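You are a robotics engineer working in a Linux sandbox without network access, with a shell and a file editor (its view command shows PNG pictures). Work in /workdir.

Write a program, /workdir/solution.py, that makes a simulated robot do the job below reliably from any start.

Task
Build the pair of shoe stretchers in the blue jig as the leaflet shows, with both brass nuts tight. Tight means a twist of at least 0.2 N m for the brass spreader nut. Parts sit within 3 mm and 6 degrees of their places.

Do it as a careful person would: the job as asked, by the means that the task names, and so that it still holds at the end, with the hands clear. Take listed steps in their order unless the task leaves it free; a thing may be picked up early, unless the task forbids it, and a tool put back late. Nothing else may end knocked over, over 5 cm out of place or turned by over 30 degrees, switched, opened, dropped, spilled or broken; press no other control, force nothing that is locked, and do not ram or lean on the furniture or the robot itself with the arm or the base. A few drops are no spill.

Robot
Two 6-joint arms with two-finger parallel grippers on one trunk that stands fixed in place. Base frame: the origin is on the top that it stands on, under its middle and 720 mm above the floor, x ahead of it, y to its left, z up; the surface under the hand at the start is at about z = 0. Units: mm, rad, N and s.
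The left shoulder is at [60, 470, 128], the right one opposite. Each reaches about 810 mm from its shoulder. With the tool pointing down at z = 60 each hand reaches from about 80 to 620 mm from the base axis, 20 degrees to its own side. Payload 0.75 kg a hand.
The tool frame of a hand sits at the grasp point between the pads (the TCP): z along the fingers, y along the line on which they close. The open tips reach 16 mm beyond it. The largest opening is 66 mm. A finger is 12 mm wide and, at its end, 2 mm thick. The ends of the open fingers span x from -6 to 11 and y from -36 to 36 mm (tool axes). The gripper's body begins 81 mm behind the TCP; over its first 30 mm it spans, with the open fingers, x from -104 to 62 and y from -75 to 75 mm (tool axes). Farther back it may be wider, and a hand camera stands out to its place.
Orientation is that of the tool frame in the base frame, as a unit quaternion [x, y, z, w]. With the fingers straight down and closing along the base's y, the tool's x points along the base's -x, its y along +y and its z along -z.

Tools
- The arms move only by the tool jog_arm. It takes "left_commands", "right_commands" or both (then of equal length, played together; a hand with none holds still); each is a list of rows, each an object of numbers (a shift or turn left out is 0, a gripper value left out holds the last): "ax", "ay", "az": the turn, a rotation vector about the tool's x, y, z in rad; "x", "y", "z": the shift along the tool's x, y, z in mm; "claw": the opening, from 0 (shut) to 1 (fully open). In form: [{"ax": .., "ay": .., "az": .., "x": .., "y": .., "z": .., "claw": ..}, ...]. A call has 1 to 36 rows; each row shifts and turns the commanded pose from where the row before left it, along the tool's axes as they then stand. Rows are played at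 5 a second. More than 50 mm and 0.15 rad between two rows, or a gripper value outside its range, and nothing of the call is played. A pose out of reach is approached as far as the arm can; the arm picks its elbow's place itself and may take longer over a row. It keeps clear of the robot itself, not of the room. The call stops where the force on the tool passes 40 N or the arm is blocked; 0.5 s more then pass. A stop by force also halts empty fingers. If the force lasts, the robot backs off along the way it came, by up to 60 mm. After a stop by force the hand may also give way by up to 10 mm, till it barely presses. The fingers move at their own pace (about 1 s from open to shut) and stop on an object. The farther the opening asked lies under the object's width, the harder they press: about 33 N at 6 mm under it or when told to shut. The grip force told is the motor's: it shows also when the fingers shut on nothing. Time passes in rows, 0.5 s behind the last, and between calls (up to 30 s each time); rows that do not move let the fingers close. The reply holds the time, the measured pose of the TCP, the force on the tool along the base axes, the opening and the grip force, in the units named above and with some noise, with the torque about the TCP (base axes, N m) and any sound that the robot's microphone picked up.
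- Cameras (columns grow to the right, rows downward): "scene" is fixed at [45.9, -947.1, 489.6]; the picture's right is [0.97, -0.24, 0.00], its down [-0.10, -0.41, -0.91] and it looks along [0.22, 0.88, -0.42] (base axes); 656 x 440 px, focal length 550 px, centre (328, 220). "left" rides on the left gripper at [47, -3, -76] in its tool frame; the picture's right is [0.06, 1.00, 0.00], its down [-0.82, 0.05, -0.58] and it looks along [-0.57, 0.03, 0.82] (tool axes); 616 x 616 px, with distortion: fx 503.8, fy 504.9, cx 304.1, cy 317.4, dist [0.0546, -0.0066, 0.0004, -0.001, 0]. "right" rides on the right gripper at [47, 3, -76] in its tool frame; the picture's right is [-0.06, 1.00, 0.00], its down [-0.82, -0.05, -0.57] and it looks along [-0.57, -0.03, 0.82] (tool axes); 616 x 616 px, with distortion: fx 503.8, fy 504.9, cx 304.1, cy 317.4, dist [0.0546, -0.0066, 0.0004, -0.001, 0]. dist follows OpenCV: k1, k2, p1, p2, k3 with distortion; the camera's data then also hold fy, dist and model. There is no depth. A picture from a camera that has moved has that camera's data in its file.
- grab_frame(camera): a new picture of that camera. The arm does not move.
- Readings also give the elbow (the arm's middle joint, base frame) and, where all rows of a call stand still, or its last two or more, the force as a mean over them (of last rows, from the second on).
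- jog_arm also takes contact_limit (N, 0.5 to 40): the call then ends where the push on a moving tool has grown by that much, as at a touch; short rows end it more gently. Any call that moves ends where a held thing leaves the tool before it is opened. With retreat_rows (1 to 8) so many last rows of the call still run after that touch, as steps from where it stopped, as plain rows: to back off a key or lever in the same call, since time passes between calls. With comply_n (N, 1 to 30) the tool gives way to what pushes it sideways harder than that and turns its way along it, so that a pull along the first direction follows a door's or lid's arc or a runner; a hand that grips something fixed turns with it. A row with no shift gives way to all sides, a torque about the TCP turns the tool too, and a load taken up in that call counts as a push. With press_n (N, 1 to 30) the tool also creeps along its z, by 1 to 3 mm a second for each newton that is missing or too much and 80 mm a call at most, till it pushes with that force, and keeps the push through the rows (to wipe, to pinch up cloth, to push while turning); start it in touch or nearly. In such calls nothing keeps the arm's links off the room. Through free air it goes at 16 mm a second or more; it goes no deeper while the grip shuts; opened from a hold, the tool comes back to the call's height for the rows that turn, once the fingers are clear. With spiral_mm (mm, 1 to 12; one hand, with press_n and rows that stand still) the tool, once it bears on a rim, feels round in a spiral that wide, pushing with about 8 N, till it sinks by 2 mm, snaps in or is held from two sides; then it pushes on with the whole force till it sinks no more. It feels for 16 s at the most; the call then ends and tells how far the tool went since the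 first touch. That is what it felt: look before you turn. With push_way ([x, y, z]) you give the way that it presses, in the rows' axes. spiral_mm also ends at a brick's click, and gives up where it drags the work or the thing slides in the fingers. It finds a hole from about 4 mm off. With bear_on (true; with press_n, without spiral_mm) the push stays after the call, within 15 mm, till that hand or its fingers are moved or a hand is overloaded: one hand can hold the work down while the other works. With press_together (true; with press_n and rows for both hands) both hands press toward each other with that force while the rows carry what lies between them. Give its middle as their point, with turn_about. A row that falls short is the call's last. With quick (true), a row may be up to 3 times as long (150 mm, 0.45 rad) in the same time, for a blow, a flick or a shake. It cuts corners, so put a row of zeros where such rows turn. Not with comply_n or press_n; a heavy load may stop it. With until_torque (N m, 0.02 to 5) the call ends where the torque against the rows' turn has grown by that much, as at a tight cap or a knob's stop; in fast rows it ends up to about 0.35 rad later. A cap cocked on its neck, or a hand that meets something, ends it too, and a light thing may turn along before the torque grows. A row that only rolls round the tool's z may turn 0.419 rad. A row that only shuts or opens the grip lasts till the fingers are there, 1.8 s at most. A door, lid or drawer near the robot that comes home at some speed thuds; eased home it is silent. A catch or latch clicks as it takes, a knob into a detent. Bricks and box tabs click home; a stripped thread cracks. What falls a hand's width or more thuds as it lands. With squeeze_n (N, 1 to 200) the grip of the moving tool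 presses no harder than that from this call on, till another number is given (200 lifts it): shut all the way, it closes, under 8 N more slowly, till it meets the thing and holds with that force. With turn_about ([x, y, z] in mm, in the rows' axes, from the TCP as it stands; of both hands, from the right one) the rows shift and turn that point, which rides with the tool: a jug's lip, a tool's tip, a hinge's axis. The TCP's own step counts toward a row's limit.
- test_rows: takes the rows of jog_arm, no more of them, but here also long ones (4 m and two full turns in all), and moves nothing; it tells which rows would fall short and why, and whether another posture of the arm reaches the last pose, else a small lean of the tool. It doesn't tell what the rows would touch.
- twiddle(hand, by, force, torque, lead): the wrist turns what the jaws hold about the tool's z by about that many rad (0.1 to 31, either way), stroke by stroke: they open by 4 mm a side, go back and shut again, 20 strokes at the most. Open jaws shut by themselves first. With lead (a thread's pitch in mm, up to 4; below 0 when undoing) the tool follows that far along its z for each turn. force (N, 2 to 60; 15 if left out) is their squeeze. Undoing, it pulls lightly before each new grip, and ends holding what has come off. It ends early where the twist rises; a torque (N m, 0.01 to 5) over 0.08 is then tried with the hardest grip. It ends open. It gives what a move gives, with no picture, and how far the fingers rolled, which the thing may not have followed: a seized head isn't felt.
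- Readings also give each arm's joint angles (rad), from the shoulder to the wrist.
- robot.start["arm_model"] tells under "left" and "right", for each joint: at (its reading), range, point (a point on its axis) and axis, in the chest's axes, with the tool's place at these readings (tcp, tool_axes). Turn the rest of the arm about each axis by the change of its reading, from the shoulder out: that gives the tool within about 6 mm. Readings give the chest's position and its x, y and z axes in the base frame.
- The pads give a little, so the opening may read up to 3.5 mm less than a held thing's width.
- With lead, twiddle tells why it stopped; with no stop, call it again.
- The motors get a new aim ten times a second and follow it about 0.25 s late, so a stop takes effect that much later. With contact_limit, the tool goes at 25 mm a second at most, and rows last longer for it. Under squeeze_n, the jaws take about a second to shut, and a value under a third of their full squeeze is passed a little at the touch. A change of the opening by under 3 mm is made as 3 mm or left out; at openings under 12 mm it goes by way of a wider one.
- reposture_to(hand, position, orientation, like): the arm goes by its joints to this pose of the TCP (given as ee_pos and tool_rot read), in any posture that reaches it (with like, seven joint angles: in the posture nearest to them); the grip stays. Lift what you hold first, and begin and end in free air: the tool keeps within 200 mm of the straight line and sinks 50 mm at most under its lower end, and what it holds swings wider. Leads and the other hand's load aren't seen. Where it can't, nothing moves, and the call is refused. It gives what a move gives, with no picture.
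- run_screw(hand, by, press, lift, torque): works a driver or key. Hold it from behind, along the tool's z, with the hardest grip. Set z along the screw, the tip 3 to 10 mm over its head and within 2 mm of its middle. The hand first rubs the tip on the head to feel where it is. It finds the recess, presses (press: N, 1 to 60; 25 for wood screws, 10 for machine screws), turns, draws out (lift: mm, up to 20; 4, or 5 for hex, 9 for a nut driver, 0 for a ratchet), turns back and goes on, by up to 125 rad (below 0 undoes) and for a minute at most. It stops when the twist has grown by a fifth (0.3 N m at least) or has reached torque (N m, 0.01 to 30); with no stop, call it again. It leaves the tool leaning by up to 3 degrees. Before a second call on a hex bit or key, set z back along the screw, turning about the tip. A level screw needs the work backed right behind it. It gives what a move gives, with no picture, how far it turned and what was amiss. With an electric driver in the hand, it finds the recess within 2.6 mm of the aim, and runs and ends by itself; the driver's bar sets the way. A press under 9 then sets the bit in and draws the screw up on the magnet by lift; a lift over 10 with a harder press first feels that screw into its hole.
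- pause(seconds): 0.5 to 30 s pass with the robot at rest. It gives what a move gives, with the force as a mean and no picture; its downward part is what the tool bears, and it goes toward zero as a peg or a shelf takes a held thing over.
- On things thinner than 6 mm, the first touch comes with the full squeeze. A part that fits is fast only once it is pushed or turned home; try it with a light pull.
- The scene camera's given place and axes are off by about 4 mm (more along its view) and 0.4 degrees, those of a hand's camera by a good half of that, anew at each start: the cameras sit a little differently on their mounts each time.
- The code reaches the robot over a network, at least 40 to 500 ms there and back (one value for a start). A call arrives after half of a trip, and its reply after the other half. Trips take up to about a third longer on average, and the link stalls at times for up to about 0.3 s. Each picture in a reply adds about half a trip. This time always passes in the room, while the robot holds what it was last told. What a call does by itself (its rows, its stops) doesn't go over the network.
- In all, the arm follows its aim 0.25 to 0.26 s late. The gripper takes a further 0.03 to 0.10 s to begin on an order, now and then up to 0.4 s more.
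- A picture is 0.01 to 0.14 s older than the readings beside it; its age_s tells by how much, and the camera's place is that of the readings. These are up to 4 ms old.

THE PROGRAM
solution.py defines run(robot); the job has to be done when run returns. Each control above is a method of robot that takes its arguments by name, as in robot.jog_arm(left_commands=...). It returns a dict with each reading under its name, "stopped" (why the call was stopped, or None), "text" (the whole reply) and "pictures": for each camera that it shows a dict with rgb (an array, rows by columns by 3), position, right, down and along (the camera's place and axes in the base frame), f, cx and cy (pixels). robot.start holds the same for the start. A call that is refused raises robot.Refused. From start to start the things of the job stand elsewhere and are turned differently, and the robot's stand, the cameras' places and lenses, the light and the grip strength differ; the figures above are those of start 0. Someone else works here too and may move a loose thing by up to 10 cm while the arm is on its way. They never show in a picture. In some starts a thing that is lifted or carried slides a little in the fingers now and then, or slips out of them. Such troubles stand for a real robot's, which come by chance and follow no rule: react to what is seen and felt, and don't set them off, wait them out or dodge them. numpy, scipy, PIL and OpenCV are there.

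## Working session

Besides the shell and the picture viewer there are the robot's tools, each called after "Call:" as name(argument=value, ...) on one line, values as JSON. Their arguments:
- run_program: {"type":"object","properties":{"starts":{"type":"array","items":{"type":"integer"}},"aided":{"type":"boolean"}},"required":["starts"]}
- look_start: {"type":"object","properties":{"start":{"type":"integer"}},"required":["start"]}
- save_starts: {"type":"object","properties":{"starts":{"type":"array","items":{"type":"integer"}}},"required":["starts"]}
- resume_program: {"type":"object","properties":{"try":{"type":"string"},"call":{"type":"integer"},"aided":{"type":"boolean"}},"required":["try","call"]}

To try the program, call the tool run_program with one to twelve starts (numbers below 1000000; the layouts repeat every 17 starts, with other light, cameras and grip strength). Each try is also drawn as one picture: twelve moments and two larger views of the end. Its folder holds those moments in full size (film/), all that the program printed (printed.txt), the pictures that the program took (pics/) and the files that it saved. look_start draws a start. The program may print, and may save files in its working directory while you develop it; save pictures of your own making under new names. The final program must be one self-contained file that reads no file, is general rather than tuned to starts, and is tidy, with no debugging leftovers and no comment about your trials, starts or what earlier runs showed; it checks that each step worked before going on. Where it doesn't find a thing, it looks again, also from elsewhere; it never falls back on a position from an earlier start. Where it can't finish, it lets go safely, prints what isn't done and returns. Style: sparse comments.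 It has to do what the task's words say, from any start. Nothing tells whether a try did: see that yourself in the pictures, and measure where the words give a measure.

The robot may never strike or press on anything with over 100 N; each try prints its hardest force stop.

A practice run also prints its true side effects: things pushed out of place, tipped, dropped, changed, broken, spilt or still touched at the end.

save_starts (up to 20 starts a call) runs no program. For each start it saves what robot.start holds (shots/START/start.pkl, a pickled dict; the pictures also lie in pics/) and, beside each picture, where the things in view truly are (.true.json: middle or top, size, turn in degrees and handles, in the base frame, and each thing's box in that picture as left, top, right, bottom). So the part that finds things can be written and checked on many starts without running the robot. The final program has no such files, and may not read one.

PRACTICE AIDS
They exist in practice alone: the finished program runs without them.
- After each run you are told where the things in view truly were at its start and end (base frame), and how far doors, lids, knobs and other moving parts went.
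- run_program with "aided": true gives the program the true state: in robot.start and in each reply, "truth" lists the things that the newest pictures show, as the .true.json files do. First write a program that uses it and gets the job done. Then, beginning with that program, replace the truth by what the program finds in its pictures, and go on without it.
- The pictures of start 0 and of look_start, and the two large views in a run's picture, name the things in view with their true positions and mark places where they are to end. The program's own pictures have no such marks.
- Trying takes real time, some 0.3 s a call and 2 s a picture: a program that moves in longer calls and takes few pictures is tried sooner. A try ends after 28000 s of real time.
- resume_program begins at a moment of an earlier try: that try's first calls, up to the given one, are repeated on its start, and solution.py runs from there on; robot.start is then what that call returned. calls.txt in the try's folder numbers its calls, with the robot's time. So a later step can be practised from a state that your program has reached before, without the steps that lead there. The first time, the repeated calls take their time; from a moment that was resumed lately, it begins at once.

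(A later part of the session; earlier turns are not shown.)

```bash
cd /workdir/my; cat devrun.py build.sh seg.sh strokes.py; cat src/a_geometry.py src/g_plan.py
```

```text
import sys; sys.path.insert(0,'/workdir/my')
from dev import *
import sol
from sol import *
LIMIT=dict(t=1500,trouble=4)
import copyreg
def kind_by(n): return [k for k in KINDS if k.name==n][0]
def mkpart(k,d):
    p=Part(k,None); p.__dict__.update(d); return p
copyreg.pickle(Kind,lambda k:(laden_spine,(k.riders,)) if k.riders else (kind_by,(k.name,)))
copyreg.pickle(Part,lambda p:(mkpart,(p.kind,{k:v for k,v in p.__dict__.items() if k not in('kind','shape')})))
def save(job):
    os.makedirs('ck',exist_ok=True); r=job.arms[0].robot; f=[a.first for a in job.arms]; jr=job.__dict__.pop('robot',None)
    for a in job.arms: a.robot=None; a.first={**a.first,'rgb':None}; a.mat_tones=[np.vstack(a.mat_tones)[::3]] if len(a.mat_tones)>10**9 else a.mat_tones
    pickle.dump(job,open(f"ck/{STATE['n']}.pkl",'wb'))
    for a,x in zip(job.arms,f): a.robot=r; a.first=x
    if jr: job.robot=jr
def restore(path,robot):
    job=pickle.load(open(path,'rb')); job.robot=robot
    for a in job.arms: a.robot=robot; a.first['rgb']=np.zeros((616,616,3),np.uint8)
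    return job
def stop(why):
    LIMIT['over']=True; Job.finish=lambda self:None; raise End(why)
def hook():
    adv=Job.advance
    def a2(self,kind,station):
        save(self); log('--',kind.name,station); return adv(self,kind,station)
    Job.advance=a2
    n=[0]
    def lg(*a):
        log(*a)
        if LIMIT.get('over'): return
        if a[0] in('TROUBLE','BLOCKED'):
            n[0]+=1
            if n[0]>=LIMIT['trouble']: stop('too many troubles')
        if STATE['time']>LIMIT['t']: stop('time')
    sol.LOG=lg
    os.makedirs('ov',exist_ok=True)
    snap=Cell.snap
    def s2(self,arm):
        flush(); v=snap(self,arm); last[:]=[self,v,STATE['pic'],[]]
        return v
    last=[]
    def flush():
        if last and last[3]:
            im=draw(last[1],last[3][-3:]); cv2.imwrite(f'ov/{last[2]}.jpg',im)
        last[:]=[]
    rf=sol.refine
    def r2(kind,pose,views,*a,**k):
        out=rf(kind,pose,views,*a,**k)
        if last and len(views)==1 and views[0] is last[1]:
            last[3][:]=[i for i in last[3] if i[0] is not kind.shape]+[(kind.shape,out[0])]
        return out
    sol.refine=r2; Cell.snap=s2
    return flush
def run(robot,**limit):
    LIMIT.update(limit)
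    robot=Recorder(robot) if not isinstance(robot,Player) else robot
    flush=hook()
    try: sol.run(robot)
    except End as e: log('END',e); print('END',e)
    except Exception: log(traceback.format_exc()); print(traceback.format_exc()[-600:])
    flush(); log('cpu',time.process_time())
#!/bin/bash
cd /workdir/my; cat src/[a-z]_*.py > sol.py
#!/bin/bash
# seg.sh run from to [exclude]
grep -E "^\[" /workdir/runs/$1/log.txt | awk -F'[][ ]' -v a=$2 -v b=$3 '$2>=a && $2<=b' | grep -Ev "\] (${4:-cedar|steel|black|brass|arrived})" | sed 's/  */ /g; s/np.float64//g; s/\[ /[/g; s/ \]/]/g; s/(the readings.*//' | cut -c1-${W:-150}
import sys,re,numpy as np
for run in sys.argv[1:]:
    cur=None; print('==',run)
    def done():
        global cur
        if cur:
            p=np.array(cur['p']).reshape(-1,2); tw=cur['t']
            print(' ',cur['n'],'miss',cur['m'],'tips %.1f w %s'%(cur['h'],cur['w']),'wander %.1f'%(np.hypot(*p.T).max() if len(p) else 0), 'n',len(p), ' '.join(f'{a}:{b}/{c}' for a,b,c in tw if a<0.2 and a!=0 or b>0.21)[:150])
        cur=None
    for l in open(f'/workdir/runs/{run}/log.txt'):
        m=re.match(r'\[(\d+) .*?\] straddle \[(.*?)\] (\S+) (\S+)',l)
        if m: done(); cur=dict(n=m[1],m=np.array(m[2].split(),float).round(1),h=float(m[3]),w=m[4],p=[],t=[])
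        m=re.match(r'\[(\d+) .*?\] twist (\S+) (\S+) (\S+) (\S+) \[(.*?)\]',l)
        if m and cur: cur['p'].append(np.array(m[6].split(),float)); cur['t'].append((float(m[2]),float(m[3]),m[5]))
        if 'NUT' in l or 'TROUBLE' in l: done(); print(l.strip()[:90])
"""Builds the two shoe stretchers in the jig.

Each arm calibrates itself on the jig, finds the parts by fitting their outlines to its pictures, and sets
them in place in the leaflet's order. Lengths are in mm. The work frame has its origin on the table under the
middle of the jig, x toward the toe end and z up.
"""
import collections
import contextlib
import functools
import itertools

import cv2
import numpy as np
from scipy.spatial import ConvexHull
from scipy.spatial.transform import Rotation

cv2.setNumThreads(1)
X, Y, Z = np.eye(3)


def LOG(*a):
    pass


class Trouble(Exception):
    """A step went wrong and has to be tried again."""


# ---------------------------------------------------------------- poses

def make(position=(0, 0, 0), rotation=np.eye(3)):
    position, rotation = np.asarray(position, float), np.asarray(rotation, float)
    pose = np.zeros(np.broadcast_shapes(position.shape[:-1], rotation.shape[:-2]) + (4, 4))
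    pose[..., :3, :3], pose[..., :3, 3], pose[..., 3, 3] = rotation, position, 1
    return pose


def shift(x=0.0, y=0.0, z=0.0):
    return make((x, y, z))


def turn(axis, angle):
    angle = np.asarray(angle, float)[..., None, None]
    k = np.cross(np.eye(3), axis)
    return make(rotation=np.eye(3) + np.sin(angle) * k + (1 - np.cos(angle)) * (k @ k))


def inv(pose):
    back = np.swapaxes(pose[..., :3, :3], -1, -2)
    return make(-(back @ pose[..., :3, 3:])[..., 0], back)


def apply(pose, points):
    return points @ np.swapaxes(pose[..., :3, :3], -1, -2) + (pose[..., None, :3, 3] if pose.ndim > 2 else pose[:3, 3])


def exp6(twist):
    return make(twist[..., :3], Rotation.from_rotvec(twist[..., 3:]).as_matrix())


def log6(pose):
    return np.concatenate([pose[..., :3, 3], Rotation.from_matrix(pose[..., :3, :3]).as_rotvec()], -1)


def norm(v):
    return np.linalg.norm(v, axis=-1)


def unit(v):
    return v / norm(v)[..., None]


def stiffness(*sigmas):
    return np.diag(1 / np.array(sigmas, float) ** 2)


def degrees(start, stop, step):
    return np.radians(np.arange(start, stop + step / 2, step))


# ---------------------------------------------------------------- choosing grips

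REGRIP = 6.0


def grip_room(cell, part, pose, grip, width):
    """The gap that the fingers have on their way to a grip, and the opening that gives it."""
    tool, options = pose @ grip, []
    tools = make(np.outer((0, 8, 20, 45), way_in(tool))) @ tool
    own = apply(inv(tools) @ pose, part.shape.surface).reshape(-1, 3)
    for opening in np.minimum(width + np.array([6, 10, 18]), MAX_OPENING):
        inner = hand_distance(own, opening)
        gap = min(inner, *(cell.clearance(t, opening, ignore=part) for t in tools))
        options.append((gap + 0.1 * inner, gap, opening))
        if gap < inner - 0.5 and gap < options[0][1] - 0.3 or gap < 0 < inner:
            break
    return max(options)[1:]


def strain(cell, poses, grips):
    """For each pose of a part, arm and grip, how awkward the arm's posture is."""
    cost = np.full((len(poses), 2, len(grips)), np.inf, np.float32)
    upward = np.einsum('nj,gjk->ngk', poses[:, 2, :3], grips[:, :3, :3])
    n, g = np.nonzero((upward[..., 2] < -0.55) & (np.abs(upward[..., 1]) < 0.62))
    tools = poses[n] @ grips[g]
    lowest = (tools[:, 2, :3] @ np.vstack([FINGER, FINGER * [1, -1, 1], *HAND_BODY]).T).min(1) + tools[:, 2, 3]
    fine = lowest > ground(poses[n, :3, 3]).clip(max=MAT) - 11
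    n, g, tools = n[fine], g[fine], tools[fine]
    awkward = 2 * np.arccos(-tools[:, 2, 2].clip(-1, 1)) ** 2
    for failed in cell.failures:
        near = np.exp(-(norm(tools[:, :3, 3] - failed[:3, 3]) / 20) ** 2)
        awkward += near * (0.5 + 3 * np.exp(-2 * ((tools - failed)[:, :3, :3] ** 2).sum((1, 2))))
    for a, arm in enumerate(cell.arms):
        margin = np.minimum(arm.solve(tools)[1], arm.solve(shift(z=60) @ tools)[1] + 0.05)
        cost[n, a, g] = np.where(margin > 0.05, awkward + 40 * np.maximum(0.3 - margin, 0) ** 2, np.inf)
    return cost


def rests(cell, part):
    """Poses in which the part could be put down on level, free ground, with a cost for each."""
    origin, cell_size = np.array([-320, -500]), 4
    places = np.moveaxis(np.mgrid[-320:165:cell_size, -500:501:cell_size], 0, -1).astype(float)
    level = ground(places)
    points = np.dstack([places, level + 5])
    free = (cv2.morphologyEx(level, cv2.MORPH_GRADIENT, np.ones((3, 3))) == 0) & (level < JIG_TOP)
    for planes in cell.furniture.solids:
        free &= outside(planes, points) > 0
    cells = ((np.vstack([PEGS.surface] + [other.points for other in cell.others(part)])[:, :2] - origin) / cell_size).round()
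    free[tuple(np.clip(cells, 0, np.array(free.shape) - 1).astype(int).T)] = False
    space = cv2.distanceTransform(np.pad(free[1:-1, 1:-1], 1).astype(np.uint8), cv2.DIST_L2, 5) * cell_size
    worth, spots = np.minimum(space, 80), []
    for y in (0, 0, 0, 220, 220, -220, -220):
        best = np.unravel_index((worth - 0.25 * np.abs(places[..., 1] - y)).argmax(), space.shape)
        spots.append([*places[best], level[best]])
        worth = np.where(norm(places - places[best]) < 60, -100, worth)
    stances = np.array([pose for pose, tipping in part.kind.stances if tipping > 0.3])
    yaws = turn(Z, degrees(0, 15, 15) if part.kind is NUT else degrees(0, 330, 30))
    poses = (make(spots)[:, None, None] @ yaws[:, None] @ stances).reshape(-1, 4, 4)
    cells = ((apply(poses, part.shape.sparse)[..., :2] - origin) / cell_size).round()
    cells = np.clip(cells, 0, np.array(free.shape) - 1).astype(int)
    room = space[cells[..., 0], cells[..., 1]].min(1)
    cost = np.maximum(35 - room, 0) / 15 + norm(poses[:, :2, 3] - part.place[:2]) / 1000
    return poses[room > 8], cost[room > 8]


def plan(cell, part, goals, holder=None, least_gap=1.2):
    """The first move of the cheapest chain of picks and put-downs that takes a part to a goal, or with none, aside."""
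    grips, widths, dislike = part.kind.grips
    if holder:
        grips, widths, dislike = np.r_[inv(holder.load.pose)[None], grips], np.r_[holder.width, widths], np.r_[0, dislike]
    spare, spare_cost = rests(cell, part)
    aside = goals is None
    goals = spare[np.argsort(spare_cost)[:80]] if aside else goals
    poses, first = np.concatenate([part.pose[None], goals, spare]), 1 + len(goals)
    cost = strain(cell, poses, grips) + dislike.astype(np.float32)
    if holder:
        cost[0] = np.inf
        cost[0, cell.arms.index(holder), 0] = 0
        if part.misses >= 5 and not aside:
            cost[1:first, :, 0] = np.inf
    if part.kind is NUT and not aside:
        cost[1:first, :, norm(grips[:, :2, 2]) > 0.3] = np.inf
    cost[1:first] += 4 * np.maximum(np.arccos(-(goals[:, None] @ grips)[..., 2, 2].clip(-1, 1)) - 0.3, 0)[:, None]
    openings = {(0, 0): None} if holder else {}
    while True:
        best, onward = cost[1:first].min(0), np.zeros(cost.shape[1:], int) - 1
        layers = []
        for _ in range(4):
            layers.append((best, onward))
            via = (cost[first:] + best).reshape(len(spare), -1)
            through = cost[first:] + (via.min(1, initial=np.inf) + spare_cost + REGRIP).astype(np.float32)[:, None, None]
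            if (cost[0] + best).min() < through.min(initial=np.inf) + cost[0].min():
                break
            better = through.min(0, initial=np.inf) < best
            best, onward = np.where(better, through.min(0), best), np.where(better, through.argmin(0), -1)
        total, chain, node = (cost[0] + layers[-1][0]).min(), [], 0
        if not np.isfinite(total):
            raise Trouble(f'no grip takes the {part.kind.name} to its place')
        while node == 0 or node >= first:
            best, onward = layers.pop()
            a, g = np.unravel_index((cost[node] + best).argmin(), best.shape)
            while onward[a, g] < 0 and layers:
                onward = layers.pop()[1]
            chain.append((node, a, g))
            node = first + onward[a, g] if onward[a, g] >= 0 else 1 + cost[1:first, a, g].argmin()
            chain.append((node, a, g))
        unchecked = {(node, g) for node, _, g in chain} - set(openings)
        if not unchecked:
            (_, a, g), (node, _, _) = chain[:2]
            LOG('plan', part.kind.name, round(float(total), 1), len(openings), [(int(n), int(a), int(g)) for n, a, g in chain])
            return Move(total, cell.arms[a], grips[g], widths[g], openings[0, g], poses[node],
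                        node < first and not aside, openings[node, g])
        for node, g in unchecked:
            gap, openings[node, g] = grip_room(cell, part, poses[node], grips[g], widths[g])
            needed = least_gap if node == 0 or holder and g == 0 and node >= first else 0 if holder and g == 0 else 1.2
            cost[node, :, g] += 0.25 * max(5 - gap, 0) ** 2 if gap > needed else np.inf


Move = collections.namedtuple('Move', 'cost arm grip width before pose final after')
```

```bash
cd /workdir/my; cp -r src src_020; python -c "import sol; print('ok')"; free -m
```

```text
ok
               total        used        free      shared  buff/cache   available
Mem:            3984         407        3438          13         378        3577
Swap:              0           0           0
```

Call:
run_program(starts=[14,4,3,5,10,13])

```text
start 14: the program ran to its end; ended at 1241 s after 768 calls; force stops 0; side effects: none; picture: runs/020_start14/film.png
truly, at the start (base frame, mm): stretcher spine middle [343.0, 175.0, 39.0], turned -90.0 degrees; cedar toe half middle [407.0, -233.0, 27.0], turned -90.0 degrees; cedar toe half middle [407.0, -166.0, 27.0], turned -90.0 degrees; cedar heel block middle [216.0, -330.0, 32.0], turned -79.0 degrees; spreader wedge middle [457.0, 436.0, 19.0], turned 163.0 degrees; stretcher spine middle [343.0, 270.0, 39.0], turned -90.0 degrees; cedar toe half middle [327.0, -449.0, 23.0], turned -163.0 degrees; cedar toe half middle [420.0, -475.0, 19.0], turned -152.0 degrees; cedar heel block middle [184.0, -261.0, 28.0], turned 102.0 degrees; spreader wedge middle [478.0, 313.0, 24.0], turned -103.0 degrees; brass spreader nut middle [127.0, -180.0, 6.0], turned 138.0 degrees; stretcher jig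 middle [348.0, 0.0, 18.0], turned -90.0 degrees; stretcher board middle [348.0, 0.0, 11.0], turned -90.0 degrees; leaflet middle [618.0, 10.0, 133.0], turned -90.0 degrees
truly, at the end (base frame, mm): stretcher spine middle [333.0, -55.0, 50.0], turned -90.0 degrees; cedar toe half middle [424.0, 82.0, 42.0], turned -90.0 degrees; cedar toe half middle [424.0, 30.0, 42.0], turned -90.0 degrees; cedar heel block middle [252.0, -55.0, 46.0], turned -90.0 degrees; spreader wedge middle [402.0, 56.0, 53.0], turned -90.0 degrees; stretcher spine middle [334.0, 56.0, 50.0], turned -90.0 degrees; cedar toe half middle [423.0, -28.0, 42.0], turned -90.0 degrees; cedar toe half middle [423.0, -80.0, 42.0], turned -90.0 degrees; cedar heel block middle [254.0, 56.0, 46.0], turned -90.0 degrees; spreader wedge middle [400.0, -54.0, 54.0], turned -90.0 degrees; brass spreader nut middle [401.0, 56.0, 73.0], turned -82.0 degrees; brass spreader nut middle [127.0, -180.0, 6.0], turned 138.0 degrees; stretcher jig middle [348.0, 0.0, 18.0], turned -90.0 degrees; stretcher board middle [348.0, 0.0, 11.0], turned -90.0 degrees; leaflet middle [618.0, 10.0, 133.0], turned -90.0 degrees
END too many troubles

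start 4: the program ran to its end; ended at 740 s after 409 calls; force stops 0; side effects: tree toe r1 is still touched; picture: runs/020_start4/film.png
truly, at the start (base frame, mm): stretcher spine middle [343.0, 175.0, 39.0], turned -90.0 degrees; cedar toe half middle [407.0, -233.0, 27.0], turned -90.0 degrees; cedar toe half middle [407.0, -166.0, 27.0], turned -90.0 degrees; cedar heel block middle [239.0, -157.0, 32.0], turned 39.0 degrees; spreader wedge middle [410.0, 334.0, 24.0], turned 17.0 degrees; stretcher spine middle [343.0, 270.0, 39.0], turned -90.0 degrees; cedar toe half middle [457.0, -454.0, 22.0], turned 158.0 degrees; cedar toe half middle [407.0, -301.0, 27.0], turned -90.0 degrees; cedar heel block middle [198.0, -273.0, 32.0], turned -118.0 degrees; spreader wedge middle [517.0, 379.0, 13.0], turned -10.0 degrees; brass spreader nut middle [74.0, 136.0, 6.0], turned -35.0 degrees; brass spreader nut middle [211.0, -395.0, 17.0], turned 26.0 degrees; stretcher jig middle [348.0, 0.0, 18.0], turned -90.0 degrees; stretcher board middle [348.0, 0.0, 11.0], turned -90.0 degrees; leaflet middle [621.0, 44.0, 133.0], turned -89.0 degrees
truly, at the end (base frame, mm): stretcher spine middle [333.0, -55.0, 50.0], turned -90.0 degrees; cedar toe half middle [422.0, 80.0, 42.0], turned -90.0 degrees; cedar toe half middle [422.0, 28.0, 42.0], turned -91.0 degrees; cedar heel block middle [239.0, -157.0, 32.0], turned 39.0 degrees; stretcher spine middle [332.0, 54.0, 50.0], turned -90.0 degrees; cedar toe half middle [422.0, -28.0, 42.0], turned -90.0 degrees; cedar toe half middle [432.0, -70.0, 115.0], turned -88.0 degrees; cedar heel block middle [198.0, -273.0, 32.0], turned -118.0 degrees; spreader wedge middle [517.0, 379.0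, 13.0], turned -10.0 degrees; brass spreader nut middle [74.0, 136.0, 6.0], turned -35.0 degrees; brass spreader nut middle [211.0, -395.0, 17.0], turned 26.0 degrees; stretcher jig middle [348.0, 0.0, 18.0], turned -90.0 degrees; stretcher board middle [348.0, 0.0, 11.0], turned -90.0 degrees; leaflet middle [621.0, 44.0, 133.0], turned -89.0 degrees
END too many troubles

start 3: the program ran to its end; ended at 1565 s after 1017 calls; force stops 0; side effects: none; picture: runs/020_start3/film.png
truly, at the start (base frame, mm): stretcher spine middle [343.0, 175.0, 39.0], turned -90.0 degrees; cedar toe half middle [407.0, -233.0, 27.0], turned -90.0 degrees; cedar toe half middle [407.0, -166.0, 27.0], turned -90.0 degrees; cedar heel block middle [283.0, -435.0, 27.0], turned 59.0 degrees; spreader wedge middle [492.0, 321.0, 24.0], turned 127.0 degrees; stretcher spine middle [343.0, 270.0, 39.0], turned -90.0 degrees; cedar toe half middle [407.0, -368.0, 27.0], turned -90.0 degrees; cedar toe half middle [407.0, -301.0, 27.0], turned -90.0 degrees; cedar heel block middle [237.0, -197.0, 32.0], turned 165.0 degrees; spreader wedge middle [337.0, 394.0, 24.0], turned -135.0 degrees; brass spreader nut middle [268.0, 330.0, 17.0], turned -90.0 degrees; brass spreader nut middle [152.0, -24.0, 6.0], turned -71.0 degrees; stretcher jig middle [348.0, 0.0, 18.0], turned -90.0 degrees; stretcher board middle [348.0, 0.0, 11.0], turned -90.0 degrees; leaflet middle [636.0, -34.0, 133.0], turned -91.0 degrees
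truly, at the end (base frame, mm): stretcher spine middle [334.0, -55.0, 50.0], turned -90.0 degrees; cedar toe half middle [424.0, 82.0, 42.0], turned -90.0 degrees; cedar toe half middle [424.0, 30.0, 42.0], turned -90.0 degrees; cedar heel block middle [254.0, -55.0, 46.0], turned -90.0 degrees; spreader wedge middle [401.0, -55.0, 53.0], turned 89.0 degrees; stretcher spine middle [334.0, 56.0, 50.0], turned -90.0 degrees; cedar toe half middle [423.0, -29.0, 42.0], turned -91.0 degrees; cedar toe half middle [423.0, -81.0, 42.0], turned -90.0 degrees; cedar heel block middle [254.0, 56.0, 46.0], turned -90.0 degrees; spreader wedge middle [401.0, 56.0, 53.0], turned -90.0 degrees; brass spreader nut middle [401.0, 56.0, 73.0], turned 21.0 degrees; brass spreader nut middle [401.0, -55.0, 73.0], turned 55.0 degrees; stretcher jig middle [348.0, 0.0, 18.0], turned -90.0 degrees; stretcher board middle [348.0, 0.0, 11.0], turned -90.0 degrees

start 5: the program ran to its end; ended at 1695 s after 876 calls; force stops 0; side effects: tree nut is still touched; picture: runs/020_start5/film.png
truly, at the start (base frame, mm): stretcher spine middle [343.0, 175.0, 39.0], turned -90.0 degrees; cedar toe half middle [407.0, -233.0, 27.0], turned -90.0 degrees; cedar toe half middle [407.0, -166.0, 27.0], turned -90.0 degrees; cedar heel block middle [221.0, -381.0, 32.0], turned -175.0 degrees; spreader wedge middle [557.0, 267.0, 14.0], turned -73.0 degrees; stretcher spine middle [343.0, 270.0, 39.0], turned -90.0 degrees; cedar toe half middle [372.0, -483.0, 17.0], turned -36.0 degrees; cedar toe half middle [407.0, -301.0, 27.0], turned -90.0 degrees; cedar heel block middle [256.0, -160.0, 32.0], turned -5.0 degrees; spreader wedge middle [465.0, 460.0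, 15.0], turned 22.0 degrees; brass spreader nut middle [201.0, 431.0, 11.0], turned 114.0 degrees; brass spreader nut middle [212.0, -243.0, 17.0], turned 127.0 degrees; stretcher jig middle [348.0, 0.0, 18.0], turned -90.0 degrees; stretcher board middle [348.0, 0.0, 11.0], turned -90.0 degrees; leaflet middle [619.0, -59.0, 133.0], turned -88.0 degrees
truly, at the end (base frame, mm): stretcher spine middle [334.0, -55.0, 50.0], turned -90.0 degrees; cedar toe half middle [424.0, 82.0, 42.0], turned -90.0 degrees; cedar toe half middle [424.0, 29.0, 42.0], turned -90.0 degrees; cedar heel block middle [254.0, -55.0, 46.0], turned -90.0 degrees; spreader wedge middle [401.0, -55.0, 54.0], turned -90.0 degrees; stretcher spine middle [334.0, 56.0, 50.0], turned -90.0 degrees; cedar toe half middle [424.0, -29.0, 41.0], turned -90.0 degrees; cedar toe half middle [423.0, -81.0, 42.0], turned -90.0 degrees; cedar heel block middle [254.0, 56.0, 46.0], turned -90.0 degrees; spreader wedge middle [401.0, 56.0, 53.0], turned 90.0 degrees; brass spreader nut middle [401.0, 56.0, 73.0], turned 26.0 degrees; brass spreader nut middle [400.0, -53.0, 84.0], turned -19.0 degrees; stretcher jig middle [348.0, 0.0, 18.0], turned -90.0 degrees; stretcher board middle [348.0, 0.0, 11.0], turned -90.0 degrees; leaflet middle [619.0, -59.0, 133.0], turned -88.0 degrees
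END too many troubles

start 10: the program ran to its end; ended at 2055 s after 1099 calls; force stops 0; side effects: none; picture: runs/020_start10/film.png
truly, at the start (base frame, mm): stretcher spine middle [343.0, 175.0, 39.0], turned -90.0 degrees; cedar toe half middle [407.0, -233.0, 27.0], turned -90.0 degrees; cedar toe half middle [407.0, -166.0, 27.0], turned -90.0 degrees; cedar heel block middle [288.0, -186.0, 32.0], turned -37.0 degrees; spreader wedge middle [371.0, 441.0, 13.0], turned 135.0 degrees; stretcher spine middle [402.0, 275.0, 39.0], turned 105.0 degrees; cedar toe half middle [341.0, -460.0, 17.0], turned -111.0 degrees; cedar toe half middle [407.0, -301.0, 27.0], turned -90.0 degrees; cedar heel block middle [252.0, -351.0, 32.0], turned 96.0 degrees; spreader wedge middle [342.0, 379.0, 24.0], turned 85.0 degrees; brass spreader nut middle [276.0, 414.0, 17.0], turned -172.0 degrees; brass spreader nut middle [154.0, -331.0, 6.0], turned 35.0 degrees; stretcher jig middle [348.0, 0.0, 18.0], turned -90.0 degrees; stretcher board middle [348.0, 0.0, 11.0], turned -90.0 degrees; leaflet middle [625.0, -10.0, 133.0], turned -90.0 degrees
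truly, at the end (base frame, mm): stretcher spine middle [333.0, -55.0, 50.0], turned -91.0 degrees; cedar toe half middle [424.0, 81.0, 42.0], turned -90.0 degrees; cedar toe half middle [423.0, 28.0, 42.0], turned -90.0 degrees; cedar heel block middle [253.0, 56.0, 46.0], turned -91.0 degrees; spreader wedge middle [399.0, -56.0, 53.0], turned -91.0 degrees; stretcher spine middle [334.0, 55.0, 50.0], turned -90.0 degrees; cedar toe half middle [422.0, -30.0, 42.0], turned -91.0 degrees; cedar toe half middle [421.0, -83.0, 42.0], turned -91.0 degrees; cedar heel block middle [253.0, -54.0, 46.0], turned -91.0 degrees; spreader wedge middle [401.0, 55.0, 53.0], turned -91.0 degrees; brass spreader nut middle [400.0, -56.0, 73.0], turned -116.0 degrees; brass spreader nut middle [401.0, 55.0, 73.0], turned -103.0 degrees; stretcher jig middle [348.0, 0.0, 18.0], turned -90.0 degrees; stretcher board middle [348.0, 0.0, 11.0], turned -90.0 degrees

start 13: the program ran to its end; ended at 1506 s after 1021 calls; force stops 0; side effects: none; picture: runs/020_start13/film.png
truly, at the start (base frame, mm): stretcher spine middle [372.0, 207.0, 39.0], turned 92.0 degrees; cedar toe half middle [407.0, -233.0, 27.0], turned -90.0 degrees; cedar toe half middle [407.0, -166.0, 27.0], turned -90.0 degrees; cedar heel block middle [179.0, -170.0, 27.0], turned 3.0 degrees; spreader wedge middle [411.0, 400.0, 24.0], turned -31.0 degrees; stretcher spine middle [482.0, 299.0, 37.0], turned 81.0 degrees; cedar toe half middle [378.0, -472.0, 17.0], turned 135.0 degrees; cedar toe half middle [407.0, -301.0, 27.0], turned -90.0 degrees; cedar heel block middle [269.0, -227.0, 32.0], turned -114.0 degrees; spreader wedge middle [335.0, 388.0, 24.0], turned -162.0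 degrees; brass spreader nut middle [255.0, 395.0, 17.0], turned 140.0 degrees; brass spreader nut middle [231.0, -401.0, 17.0], turned -163.0 degrees; stretcher jig middle [348.0, 0.0, 18.0], turned -90.0 degrees; stretcher board middle [348.0, 0.0, 11.0], turned -90.0 degrees; leaflet middle [621.0, 20.0, 133.0], turned -90.0 degrees
truly, at the end (base frame, mm): stretcher spine middle [332.0, -55.0, 50.0], turned -90.0 degrees; cedar toe half middle [424.0, 82.0, 42.0], turned -90.0 degrees; cedar toe half middle [424.0, 29.0, 42.0], turned -90.0 degrees; cedar heel block middle [254.0, 56.0, 46.0], turned -90.0 degrees; spreader wedge middle [401.0, 55.0, 53.0], turned -90.0 degrees; stretcher spine middle [334.0, 56.0, 50.0], turned -90.0 degrees; cedar toe half middle [422.0, -30.0, 42.0], turned -90.0 degrees; cedar toe half middle [422.0, -82.0, 42.0], turned -90.0 degrees; cedar heel block middle [252.0, -55.0, 46.0], turned -90.0 degrees; spreader wedge middle [399.0, -56.0, 53.0], turned 90.0 degrees; brass spreader nut middle [401.0, 55.0, 73.0], turned -101.0 degrees; brass spreader nut middle [399.0, -56.0, 73.0], turned -31.0 degrees; stretcher jig middle [348.0, 0.0, 18.0], turned -90.0 degrees; stretcher board middle [348.0, 0.0, 11.0], turned -90.0 degrees; leaflet middle [621.0, 20.0, 133.0], turned -90.0 degrees
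END too many troubles
```

```bash
cd /workdir; for s in 14 4 3 5 10 13; do echo == $s; grep -E "TROUBLE|BLOCKED|STOPPED|NUT|DONE|END|slid|instead|cluttered|short|cpu|found" runs/020_start$s/log.txt | sed 's/np.float64//g' | cut -c1-170; done
```

```text
== 14
[97 p46 t179] found 12 [('heel block', [-165.0, -262.0, 30.0]), ('heel block', [-133.0, -330.0, 33.0]), ('right toe half', [72.0, -476.0, 21.0]), ('left toe half', [-21.0
[188 p71 t377] instead 0.9 ('left toe half', array([-242.7 ,   67.65,   17.69]))
[286 p95 t552] STOPPED jog_arm stopped in row 4 (right hand): the force on the tool changed by as much as was asked; the commanded pose now lies on the row's line, as far
[418 p126 t797] STOPPED jog_arm stopped in row 4 (left hand): the force on the tool changed by as much as was asked; the commanded pose now lies on the row's line, as far
[418 p126 t797] BLOCKED
[661 p141 t1046] TROUBLE the nut is not where it should be
[673 p145 t1065] TROUBLE the nut is not where it should be
[686 p149 t1089] TROUBLE the nut is not where it should be
[699 p153 t1113] TROUBLE the nut is not where it should be
[712 p157 t1137] TROUBLE the nut is not where it should be
[744 p162 t1180] TROUBLE the nut is not where it should be
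[752 p165 t1194] TROUBLE no grip takes the right toe half to its place
[760 p168 t1217] TROUBLE no grip takes the right toe half to its place
[768 p171 t1241] TROUBLE no grip takes the right toe half to its place
[768 p171 t1241] END too many troubles
[768 p171 t1241] cpu 106.602320597
== 4
[101 p47 t181] found 12 [('heel block', [-109.0, -158.0, 33.0]), ('heel block', [-150.0, -273.0, 33.0]), ('left toe half', [109.0, -454.0, 24.0]), ('right toe half', [59.
[132 p56 t253] instead 0.74 ('spine', array([-14.37,  54.45,  50.23]))
[219 p76 t423] STOPPED jog_arm stopped in row 7 (left hand): the force on the tool changed by as much as was asked; the commanded pose now lies on the row's line, as far 
[268 p87 t507] STOPPED jog_arm stopped in row 4 (right hand): the force on the tool changed by as much as was asked; the commanded pose now lies on the row's line, as far
[268 p87 t507] BLOCKED
[279 p90 t524] STOPPED jog_arm stopped in row 4 (right hand): the force on the tool changed by as much as was asked; the commanded pose now lies on the row's line, as far
[302 p95 t566] slid 0 0 0.94
[307 p96 t576] slid 0 5 0.81
[309 p97 t581] slid 0 0 0.85
[339 p103 t635] slid 0 0 0.89
[377 p111 t701] BLOCKED
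[384 p112 t713] TROUBLE the right arm is held up by something
[387 p112 t716] TROUBLE the right arm cannot go that way
[392 p113 t722] TROUBLE the right arm is held up by something
[395 p113 t725] TROUBLE the right arm cannot go that way
[398 p113 t728] TROUBLE the right arm cannot go that way
[403 p114 t734] TROUBLE the right arm is held up by something
[406 p114 t737] TROUBLE the right arm cannot go that way
[409 p114 t740] short True ['right hand out of reach, approached as far as the arm can: row 1 (row 1: the arm is stretched; short by 5.0 mm and 0.0 rad)']
[409 p114 t740] TROUBLE the right arm does not reach that far
[409 p114 t740] END too many troubles
[409 p114 t740] cpu 68.803965636
== 3
[101 p47 t186] found 12 [('heel block', [-65.0, -435.0, 28.0]), ('heel block', [-111.0, -197.0, 33.0]), ('right toe half', [59.0, -302.0, 28.0]), ('left toe half', [59.0,
[115 p51 t242] slid 0 0 0.64
[115 p51 t242] slid 0 5 0.73
[199 p74 t408] STOPPED jog_arm stopped in row 7 (left hand): the force on the tool changed by as much as was asked; the commanded pose now lies on the row's line, as far 
[213 p76 t434] STOPPED jog_arm stopped in row 6 (right hand): the held thing left the tool; the commanded pose is now the measured one
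[213 p76 t434] TROUBLE the right arm was stopped on its way
[281 p92 t561] TROUBLE the right arm is held up by something
[284 p92 t565] TROUBLE the right arm is held up by something
[287 p92 t569] TROUBLE the right arm is held up by something
[290 p92 t574] TROUBLE the right arm is held up by something
[293 p92 t578] TROUBLE the right arm is held up by something
[297 p93 t586] slid 0 5 0.55
[297 p93 t586] slid 0 10 0.63
[297 p93 t586] slid -0.25 10 0.72
[419 p121 t819] BLOCKED
[737 p141 t1201] NUT 9 2.852557280500065 [(0.3486428208472254), (0.396597336951964)] [(0.0934239457661823), (0.07897966320305733), (0.12059828732371504), (0.0875466352136
[996 p157 t1512] NUT 7 1.2947788005298406 [(0.3708614623507386), (0.4185544432053066)] [(0.08842706142582715), (0.11693906973643878), (0.12365504548756341), (0.1091804682
[1017 p166 t1565] DONE []
[1017 p166 t1565] cpu 89.199912679
== 5
[98 p46 t200] found 11 [('heel block', [-92.0, -160.0, 32.0]), ('heel block', [-127.0, -381.0, 33.0]), ('right toe half', [59.0, -167.0, 28.0]), ('left toe half', [24.0, 
[109 p49 t245] slid 0 0 0.66
[739 p153 t1438] NUT 7 2.562282610581221 [(0.3433538387649493), (0.3427585423813384)] [(0.11290033958473226), (0.06681508089865511), (0.10070475340962062), (0.10376343291
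[762 p160 t1486] BLOCKED
[771 p163 t1500] STOPPED jog_arm stopped in row 4 (right hand): the force on the tool changed by as much as was asked; the commanded pose now lies on the row's line, as f
[771 p163 t1500] BLOCKED
[781 p165 t1518] BLOCKED
[793 p169 t1537] BLOCKED
[800 p171 t1548] BLOCKED
[822 p177 t1593] TROUBLE the grip on the nut has failed
[832 p180 t1614] instead 0.0 None
[847 p184 t1644] BLOCKED
[853 p186 t1652] STOPPED jog_arm stopped in row 3 (right hand): the force on the tool changed by as much as was asked; the commanded pose now lies on the row's line, as f
[853 p186 t1652] BLOCKED
[867 p189 t1679] BLOCKED
[876 p191 t1695] BLOCKED
[876 p191 t1695] END too many troubles
[876 p191 t1695] cpu 219.126736708
== 10
[102 p47 t222] found 11 [('heel block', [-96.0, -351.0, 32.0]), ('heel block', [-60.0, -186.0, 32.0]), ('left toe half', [59.0, -234.0, 28.0]), ('left toe half', [-8.0, -
[112 p50 t266] slid 0 0 0.69
[145 p59 t330] slid 0 0 0.74
[204 p74 t470] instead 0.93 ('left toe half', array([-244.46,   67.74,   17.83]))
[221 p78 t512] STOPPED jog_arm stopped in row 7 (left hand): the force on the tool changed by as much as was asked; the commanded pose now lies on the row's line, as far 
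[264 p89 t600] slid 0 0 0.87
[305 p98 t682] slid 0 10 0.49
[305 p98 t682] slid -0.55 5 0.61
[306 p98 t687] STOPPED jog_arm stopped in row 8 (right hand): the held thing left the tool; the commanded pose is now the measured one
[306 p98 t687] TROUBLE the right arm was stopped on its way
[329 p105 t734] slid 0 0 0.79
[419 p126 t938] slid 0 0 0.93
[444 p132 t996] slid 0 0 0.87
[482 p142 t1070] instead 0.75 ('nut', array([-228.18,  -60.15,    6.85]))
[729 p155 t1424] NUT 7 2.863108794128621 [(0.31062054614324536), (0.37997629703933083)] [(0.09217525748771087), (0.09934620715201208), (0.11942333430439261), (0.129789866
[816 p197 t1605] found 12 [('nut', [-72.0, 414.0, 18.0])]
[1078 p214 t1992] NUT 7 1.987541270748423 [(0.33801336376958535), (0.3546457204618391)] [(0.0884691145519726), (0.10303890574891533), (0.10665090999267442), (0.0948555801
[1099 p223 t2055] DONE []
[1099 p223 t2055] cpu 111.226788502
== 13
[99 p47 t174] found 12 [('heel block', [-79.0, -227.0, 32.0]), ('heel block', [-169.0, -170.0, 27.0]), ('right toe half', [59.0, -302.0, 28.0]), ('left toe half', [59.0, 
[170 p70 t336] instead 0.95 ('left toe half', array([  76.5 , -208.96,   28.17]))
[391 p124 t732] BLOCKED
[406 p128 t756] BLOCKED
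[414 p130 t768] BLOCKED
[427 p134 t787] BLOCKED
[436 p137 t799] BLOCKED
[501 p155 t912] TROUBLE the nut is not where it should be
[734 p166 t1159] NUT 7 3.1700739837727525 [(0.32950643845804184), (0.30281146996573893)] [(0.1071660626495922), (0.10893569892559749), (0.11994542934346708), (0.112097600
[939 p181 t1392] TROUBLE the nut is not where it should be
[997 p187 t1462] TROUBLE the nut is not where it should be
[1009 p191 t1483] TROUBLE the nut is not where it should be
[1021 p195 t1506] TROUBLE the nut is not where it should be
[1021 p195 t1506] END too many troubles
[1021 p195 t1506] cpu 100.645931307
```

```bash
cd /workdir/my; W=170 ./seg.sh 020_start14 440 770 "cedar|steel|black|brass|arrived|settle|twist" | head -120
```

```text
[440 p133 t829] trace 1 4 0.76 0.64 [-0.05 0.51 -1.54 0.41 -0.33 0.67]
[440 p133 t829] trace -1 4 0.83 0.66 [-0.18 -0.09 -0.22 -0.02 0.21 -0.17]
[440 p133 t829] review spine 1 [-14.67 53.97 50.5] 0.54 0.24 [-0.47 -0.45 0.01 0. 0.01 0.32]
[440 p133 t829] review spine -1 [-14.93 -54.63 50.5] 0.61 0.26 [0.01 -0.39 0. 0. 0.01 -0.]
[440 p133 t829] review left toe half 1 [75.84 80.83 42.24] 0.92 0.69 [-0.88 0.74 -0.37 0.01 0.01 0.18]
[440 p133 t829] review left toe half -1 [74.34 -27.59 42.4] 0.95 0.71 [0.11 -0.33 -0.63 0.1 -0.19 0.05]
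[440 p133 t829] review right toe half 1 [75.8 28.21 42.04] 0.96 0.65 [-0.72 0.52 -0.38 -0.08 0.01 0.51]
[440 p133 t829] review wedge -1 [52.09 -53.81 53.85] 0.79 0.3 [0.03 -0.23 -0.3 0.93 -0.24 0.09]
[440 p133 t829] review nut None [52.47 53.59 78.9] 0.88 0.87 [-0.17 1.82 0.63 0.25 -0.03 -1.62]
[440 p133 t829] -- nut 1
[444 p134 t833] spine 0.5 [-0.36 0.15 -0.01 0. 0.01 -0.12]
[444 p134 t833] nut 0.61 6.2 [-0.03 0.16 8.12]
[449 p134 t840] round nut [0.79 0.82 1.11]
[450 p134 t841] straddle [0.28 -0.07 0.7] 14.81222956754857 24.2
[473 p135 t862] spine 0.51 [0.51 0.43 -0.01 0. 0. -0.2]
[473 p135 t862] nut 0.68 7.2 [0.23 0.33 8.11]
[479 p135 t869] round nut [0.38 -0.08 1.54]
[480 p135 t870] straddle [-0.5 -0.08 0.69] 14.793327563347347 25.0
[503 p136 t891] spine 0.53 [0.27 0.14 -0. 0. 0. -0.19]
[503 p136 t891] nut 0.72 7.2 [0.2 0.29 7.15]
[507 p136 t896] round nut [0.36 1.15 2.09]
[508 p136 t897] straddle [-0.94 0.46 1.78] 14.934997326247583 25.0
[531 p137 t918] spine 0.53 [0.09 0.02 -0. 0. 0. -0.17]
[531 p137 t918] nut 0.7 6.3 [0.2 0.3 6.73]
[535 p137 t924] round nut [-0.31 0.71 0.94]
[536 p137 t925] straddle [-1.18 1. -0.11] 12.61625877183701 24.2
[559 p138 t946] spine 0.52 [0.09 0.09 -0. 0. 0. -0.09]
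[559 p138 t946] nut 0.69 5.9 [0.17 0.3 5.7]
[566 p138 t955] round nut [0.94 1.26 0.63]
[571 p138 t961] round nut [0.33 1.07 2.3]
[572 p138 t962] straddle [-0.68 -0.43 2.16] 13.857890680653284 23.8
[595 p139 t983] spine 0.52 [0.08 -0.08 -0.01 0. 0. -0.04]
[595 p139 t983] nut 0.69 4.8 [0.15 0.29 4.77]
[601 p139 t990] round nut [0.27 0.01 0.94]
[602 p139 t991] straddle [-0.61 -0.2 -1.53] 9.24638106013549 24.6
[625 p140 t1012] spine 0.5 [-0.09 0.11 -0.01 0. 0. 0.01]
[625 p140 t1012] nut 0.71 3.9 [0.11 0.33 3.62]
[631 p140 t1019] round nut [1.21 0.16 1.99]
[632 p140 t1020] straddle [-0.28 0.28 0.28] 9.900581570958892 25.0
[661 p141 t1046] spine 0.51 [-0.17 -0.01 -0. 0. 0. 0.]
[661 p141 t1046] nut 0.56 2.7 [-0.15 0.03 3.71]
[661 p141 t1046] TROUBLE the nut is not where it should be
[669 p144 t1057] trace 1 5 0.77 0.8 [-0.95 0.78 -0.53 -0.14 -0.05 0.47]
[669 p144 t1057] trace -1 4 0.81 0.68 [-0.04 -0.02 -0.31 -0.35 0.14 -0.15]
[669 p144 t1057] review spine 1 [-14.4 55.03 50.5] 0.54 0.35 [-0.88 -1.21 0.02 0. 0. 0.55]
[669 p144 t1057] review spine -1 [-14.93 -54.63 50.5] 0.62 0.21 [-0.23 -0.96 0.01 0. 0.01 0.12]
[669 p144 t1057] review left toe half 1 [74.91 81.74 41.87] 0.93 0.69 [-0.3 0.13 -0.37 -0.45 -0.11 -0.12]
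[669 p144 t1057] review left toe half -1 [74.37 -27.9 41.98] 0.96 0.7 [0.19 -0.04 0.06 -0.07 0.22 -0.04]
[669 p144 t1057] review right toe half 1 [75.23 29.22 41.66] 0.97 0.65 [-0.51 0.4 -0.09 -0.36 -0.01 -0.26]
[669 p144 t1057] review wedge -1 [52.06 -54.26 53.55] 0.79 0.3 [0.11 0.17 0.02 0.23 0.13 -0.23]
[669 p144 t1057] review nut 1 [52.54 54.42 77.01] 0.91 0.85 [-1.2 1.21 -3.69 -0.25 0.14 0.03]
[669 p144 t1057] -- nut 1
[673 p145 t1065] spine 0.5 [-0.17 -0.04 -0. 0. 0. 0.02]
[673 p145 t1065] nut 0.5 0.0 [-0.09 0.06 0.97]
[673 p145 t1065] TROUBLE the nut is not where it should be
[681 p148 t1078] trace 1 5 0.79 0.89 [-1.02 1.04 -0.11 0.36 -0.02 0.37]
[681 p148 t1078] trace -1 4 0.83 0.65 [-0.07 0.2 -0.06 -0.26 0.17 -0.27]
[681 p148 t1078] review spine 1 [-14.51 54.99 50.5] 0.54 0.24 [-0.77 -0.69 -0.02 -0. -0.01 0.29]
[681 p148 t1078] review spine -1 [-14.93 -54.63 50.5] 0.59 0.23 [0.03 -0.89 -0.01 -0.01 0. 0.09]
[681 p148 t1078] review left toe half 1 [74.61 81.89 41.48] 0.92 0.69 [-0.49 0.55 0.82 0.55 0.4 -0.25]
[681 p148 t1078] review left toe half -1 [74.64 -27.95 41.81] 0.94 0.67 [-0.02 0.12 -0.15 0.16 -0.17 -0.03]
[681 p148 t1078] review right toe half 1 [74.64 29.49 41.69] 0.94 0.61 [-0.04 0.2 -0.07 0.31 -0.06 -0.03]
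[681 p148 t1078] review heel block 1 [-94.56 54.59 46.92] 0.96 0.36 [-1.53 1.43 -0.25 -0.14 0.12 0.04]
[681 p148 t1078] review wedge -1 [52.2 -54.14 53.57] 0.77 0.26 [-0. -0.03 0.34 -0.53 -0.21 -0.22]
[681 p148 t1078] review nut 1 [52.5 54.44 74.27] 0.85 0.66 [-1.17 1.32 -0.72 -0.12 -0.44 0.12]
[681 p148 t1078] -- nut 1
[686 p149 t1089] spine 0.48 [-0.17 0.01 0. 0. -0. 0.08]
[686 p149 t1089] nut 0.51 0.2 [0. 0.06 0.88]
[686 p149 t1089] TROUBLE the nut is not where it should be
[694 p152 t1102] trace 1 5 0.81 0.87 [-0.95 0.94 -0.27 0.44 0.01 0.41]
[694 p152 t1102] trace -1 4 0.83 0.68 [-0.07 -0.02 -0.08 -0.39 0.11 -0.08]
[694 p152 t1102] review spine 1 [-14.61 54.94 50.5] 0.54 0.26 [-0.81 0.68 -0.02 0. -0. -0.07]
[694 p152 t1102] review spine -1 [-14.93 -54.63 50.5] 0.62 0.24 [0.14 -0.93 -0.01 -0. 0. 0.14]
[694 p152 t1102] review left toe half 1 [74.31 82.05 42.09] 0.92 0.7 [-0.02 0.02 -0.17 0.11 -0.14 0.01]
[694 p152 t1102] review left toe half -1 [74.58 -27.91 41.86] 0.95 0.71 [-0.01 -0.01 0.15 -0.07 0.03 0.05]
[694 p152 t1102] review right toe half 1 [74.57 29.57 41.59] 0.96 0.59 [-0.11 -0.08 0.05 -0.02 -0.06 0.06]
[694 p152 t1102] review right toe half -1 [74.89 -80.5 42.6] 0.93 0.25 [0.34 -0.52 -0.48 -0.13 0.15 0.12]
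[694 p152 t1102] review heel block 1 [-96.04 56.06 46.73] 0.97 0.29 [-0.27 -0.06 -0.16 0.03 0.02 -0.07]
[694 p152 t1102] review wedge -1 [52.15 -54.05 53.91] 0.78 0.3 [0.02 -0.09 -0.06 -0.4 -0.07 -0.04]
[694 p152 t1102] review nut 1 [52.49 54.44 74.18] 0.88 0.64 [-1.32 1.45 -0.68 0.47 0.13 -0.03]
[694 p152 t1102] -- nut 1
[699 p153 t1113] spine 0.49 [-0.11 -0.04 0. 0. -0. -0.01]
[699 p153 t1113] nut 0.5 0.2 [-0.1 0.04 0.43]
[699 p153 t1113] TROUBLE the nut is not where it should be
[707 p156 t1126] trace 1 5 0.78 0.89 [-0.85 1.08 -0.05 0.22 0.03 0.33]
[707 p156 t1126] trace -1 4 0.83 0.63 [-0.01 0.02 -0.05 -0.28 0.26 -0.21]
[707 p156 t1126] review spine 1 [-14.68 54.93 50.5] 0.57 0.28 [-0.88 -0.73 -0.01 0. -0. 0.34]
[707 p156 t1126] review spine -1 [-14.93 -54.63 50.5] 0.58 0.25 [0.01 -0.69 0.01 -0. 0.01 0.16]
[707 p156 t1126] review left toe half 1 [74.25 82.05 42.08] 0.91 0.69 [0.29 -0.2 -0.4 -0.13 -0.09 0.15]
[707 p156 t1126] review left toe half -1 [74.56 -27.86 41.96] 0.94 0.69 [0.01 -0.08 -0.33 0.14 -0.11 -0.04]
[707 p156 t1126] review right toe half 1 [74.46 29.55 41.69] 0.92 0.62 [0.16 0.05 -0.37 0.07 0.06 -0.03]
[707 p156 t1126] review right toe half -1 [75.31 -80.87 42.03] 0.94 0.22 [-0.15 0.81 0.78 -0.08 0.06 -0.12]
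[707 p156 t1126] review heel block 1 [-96.3 56.02 46.58] 0.94 0.33 [0.24 0.09 0.22 0.02 0.01 0.03]
[707 p156 t1126] review wedge -1 [52.15 -54.05 53.86] 0.74 0.28 [0.01 0.13 -0.02 0.4 0.26 0.2]
[707 p156 t1126] review nut 1 [52.31 54.4 73.73] 0.87 0.62 [-1.02 1.37 -0.22 0.07 -0.14 0.05]
[707 p156 t1126] -- nut 1
[712 p157 t1137] spine 0.51 [-0.97 0.03 -0.01 0. 0.01 0.02]
[712 p157 t1137] nut 0.56 0.2 [-0.08 0.11 1.69]
[712 p157 t1137] TROUBLE the nut is not where it should be
[720 p160 t1150] trace 1 5 0.79 0.73 [-0.13 0.41 -0.25 0.05 -0.04 0.84]
[720 p160 t1150] trace -1 4 0.84 0.75 [0.05 -0.01 0.07 -0.25 -0.1 0.21]
[720 p160 t1150] review spine 1 [-15.26 54.94 50.5] 0.56 0.25 [-0.82 -0.63 -0. 0. 0. 0.42]
[720 p160 t1150] review spine -1 [-14.93 -54.63 50.5] 0.62 0.26 [0.08 -0.41 0. -0. 0. 0.08]
[720 p160 t1150] review left toe half 1 [74.47 82.03 41.73] 0.95 0.71 [-0.1 0.01 0.72 -0.11 -0.21 0.08]
[720 p160 t1150] review left toe half -1 [74.56 -28.01 41.77] 0.92 0.71 [-0.09 0.63 1.42 -0.51 0.31 0.04]
[720 p160 t1150] review right toe half 1 [74.63 29.55 41.25] 0.97 0.58 [-0.17 0.27 1.17 -0.07 -0.1 0.03]
[720 p160 t1150] review right toe half -1 [75.14 -80.14 42.77] 0.97 0.32 [0.01 -0.02 -0.05 0.13 -0.19 0.14]
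[720 p160 t1150] review wedge -1 [52.22 -54.02 53.83] 0.89 0.27 [0.12 0.27 0.19 -0.35 -0.16 -0.02]
[720 p160 t1150] review nut 1 [51.77 54.49 74.99] 0.88 0.72 [-0.64 1.36 -1.12 -0.06 0.07 0.24]
[720 p160 t1150] -- nut 1
[724 p161 t1159] spine 0.49 [-0.44 -0.08 -0. 0. 0. -0.17]
[724 p161 t1159] nut 0.72 0.6 [-0.1 0.41 2.71]
[730 p161 t1168] round nut [-0.49 0.95 1.82]
[731 p161 t1169] straddle [-0.21 0.15 1.77] 10.480412468316686 24.2
[744 p162 t1180] spine 0.45 [0.65 -0.24 -0. 0. 0. -0.22]
[744 p162 t1180] nut 0.53 2.6 [0.03 0.05 3.12]
[744 p162 t1180] TROUBLE the nut is not where it should be
[752 p165 t1194] trace 1 5 0.79 0.88 [1.67 0.89 -0.09 0.37 0.08 0.51]
[752 p165 t1194] trace -1 4 0.86 0.62 [0.07 0.33 0.23 -0.09 0.08 -0.08]
[752 p165 t1194] review spine 1 [-15.52 55.01 50.5] 0.53 0.34 [1.05 0.06 -0.02 0. -0. 0.38]
```

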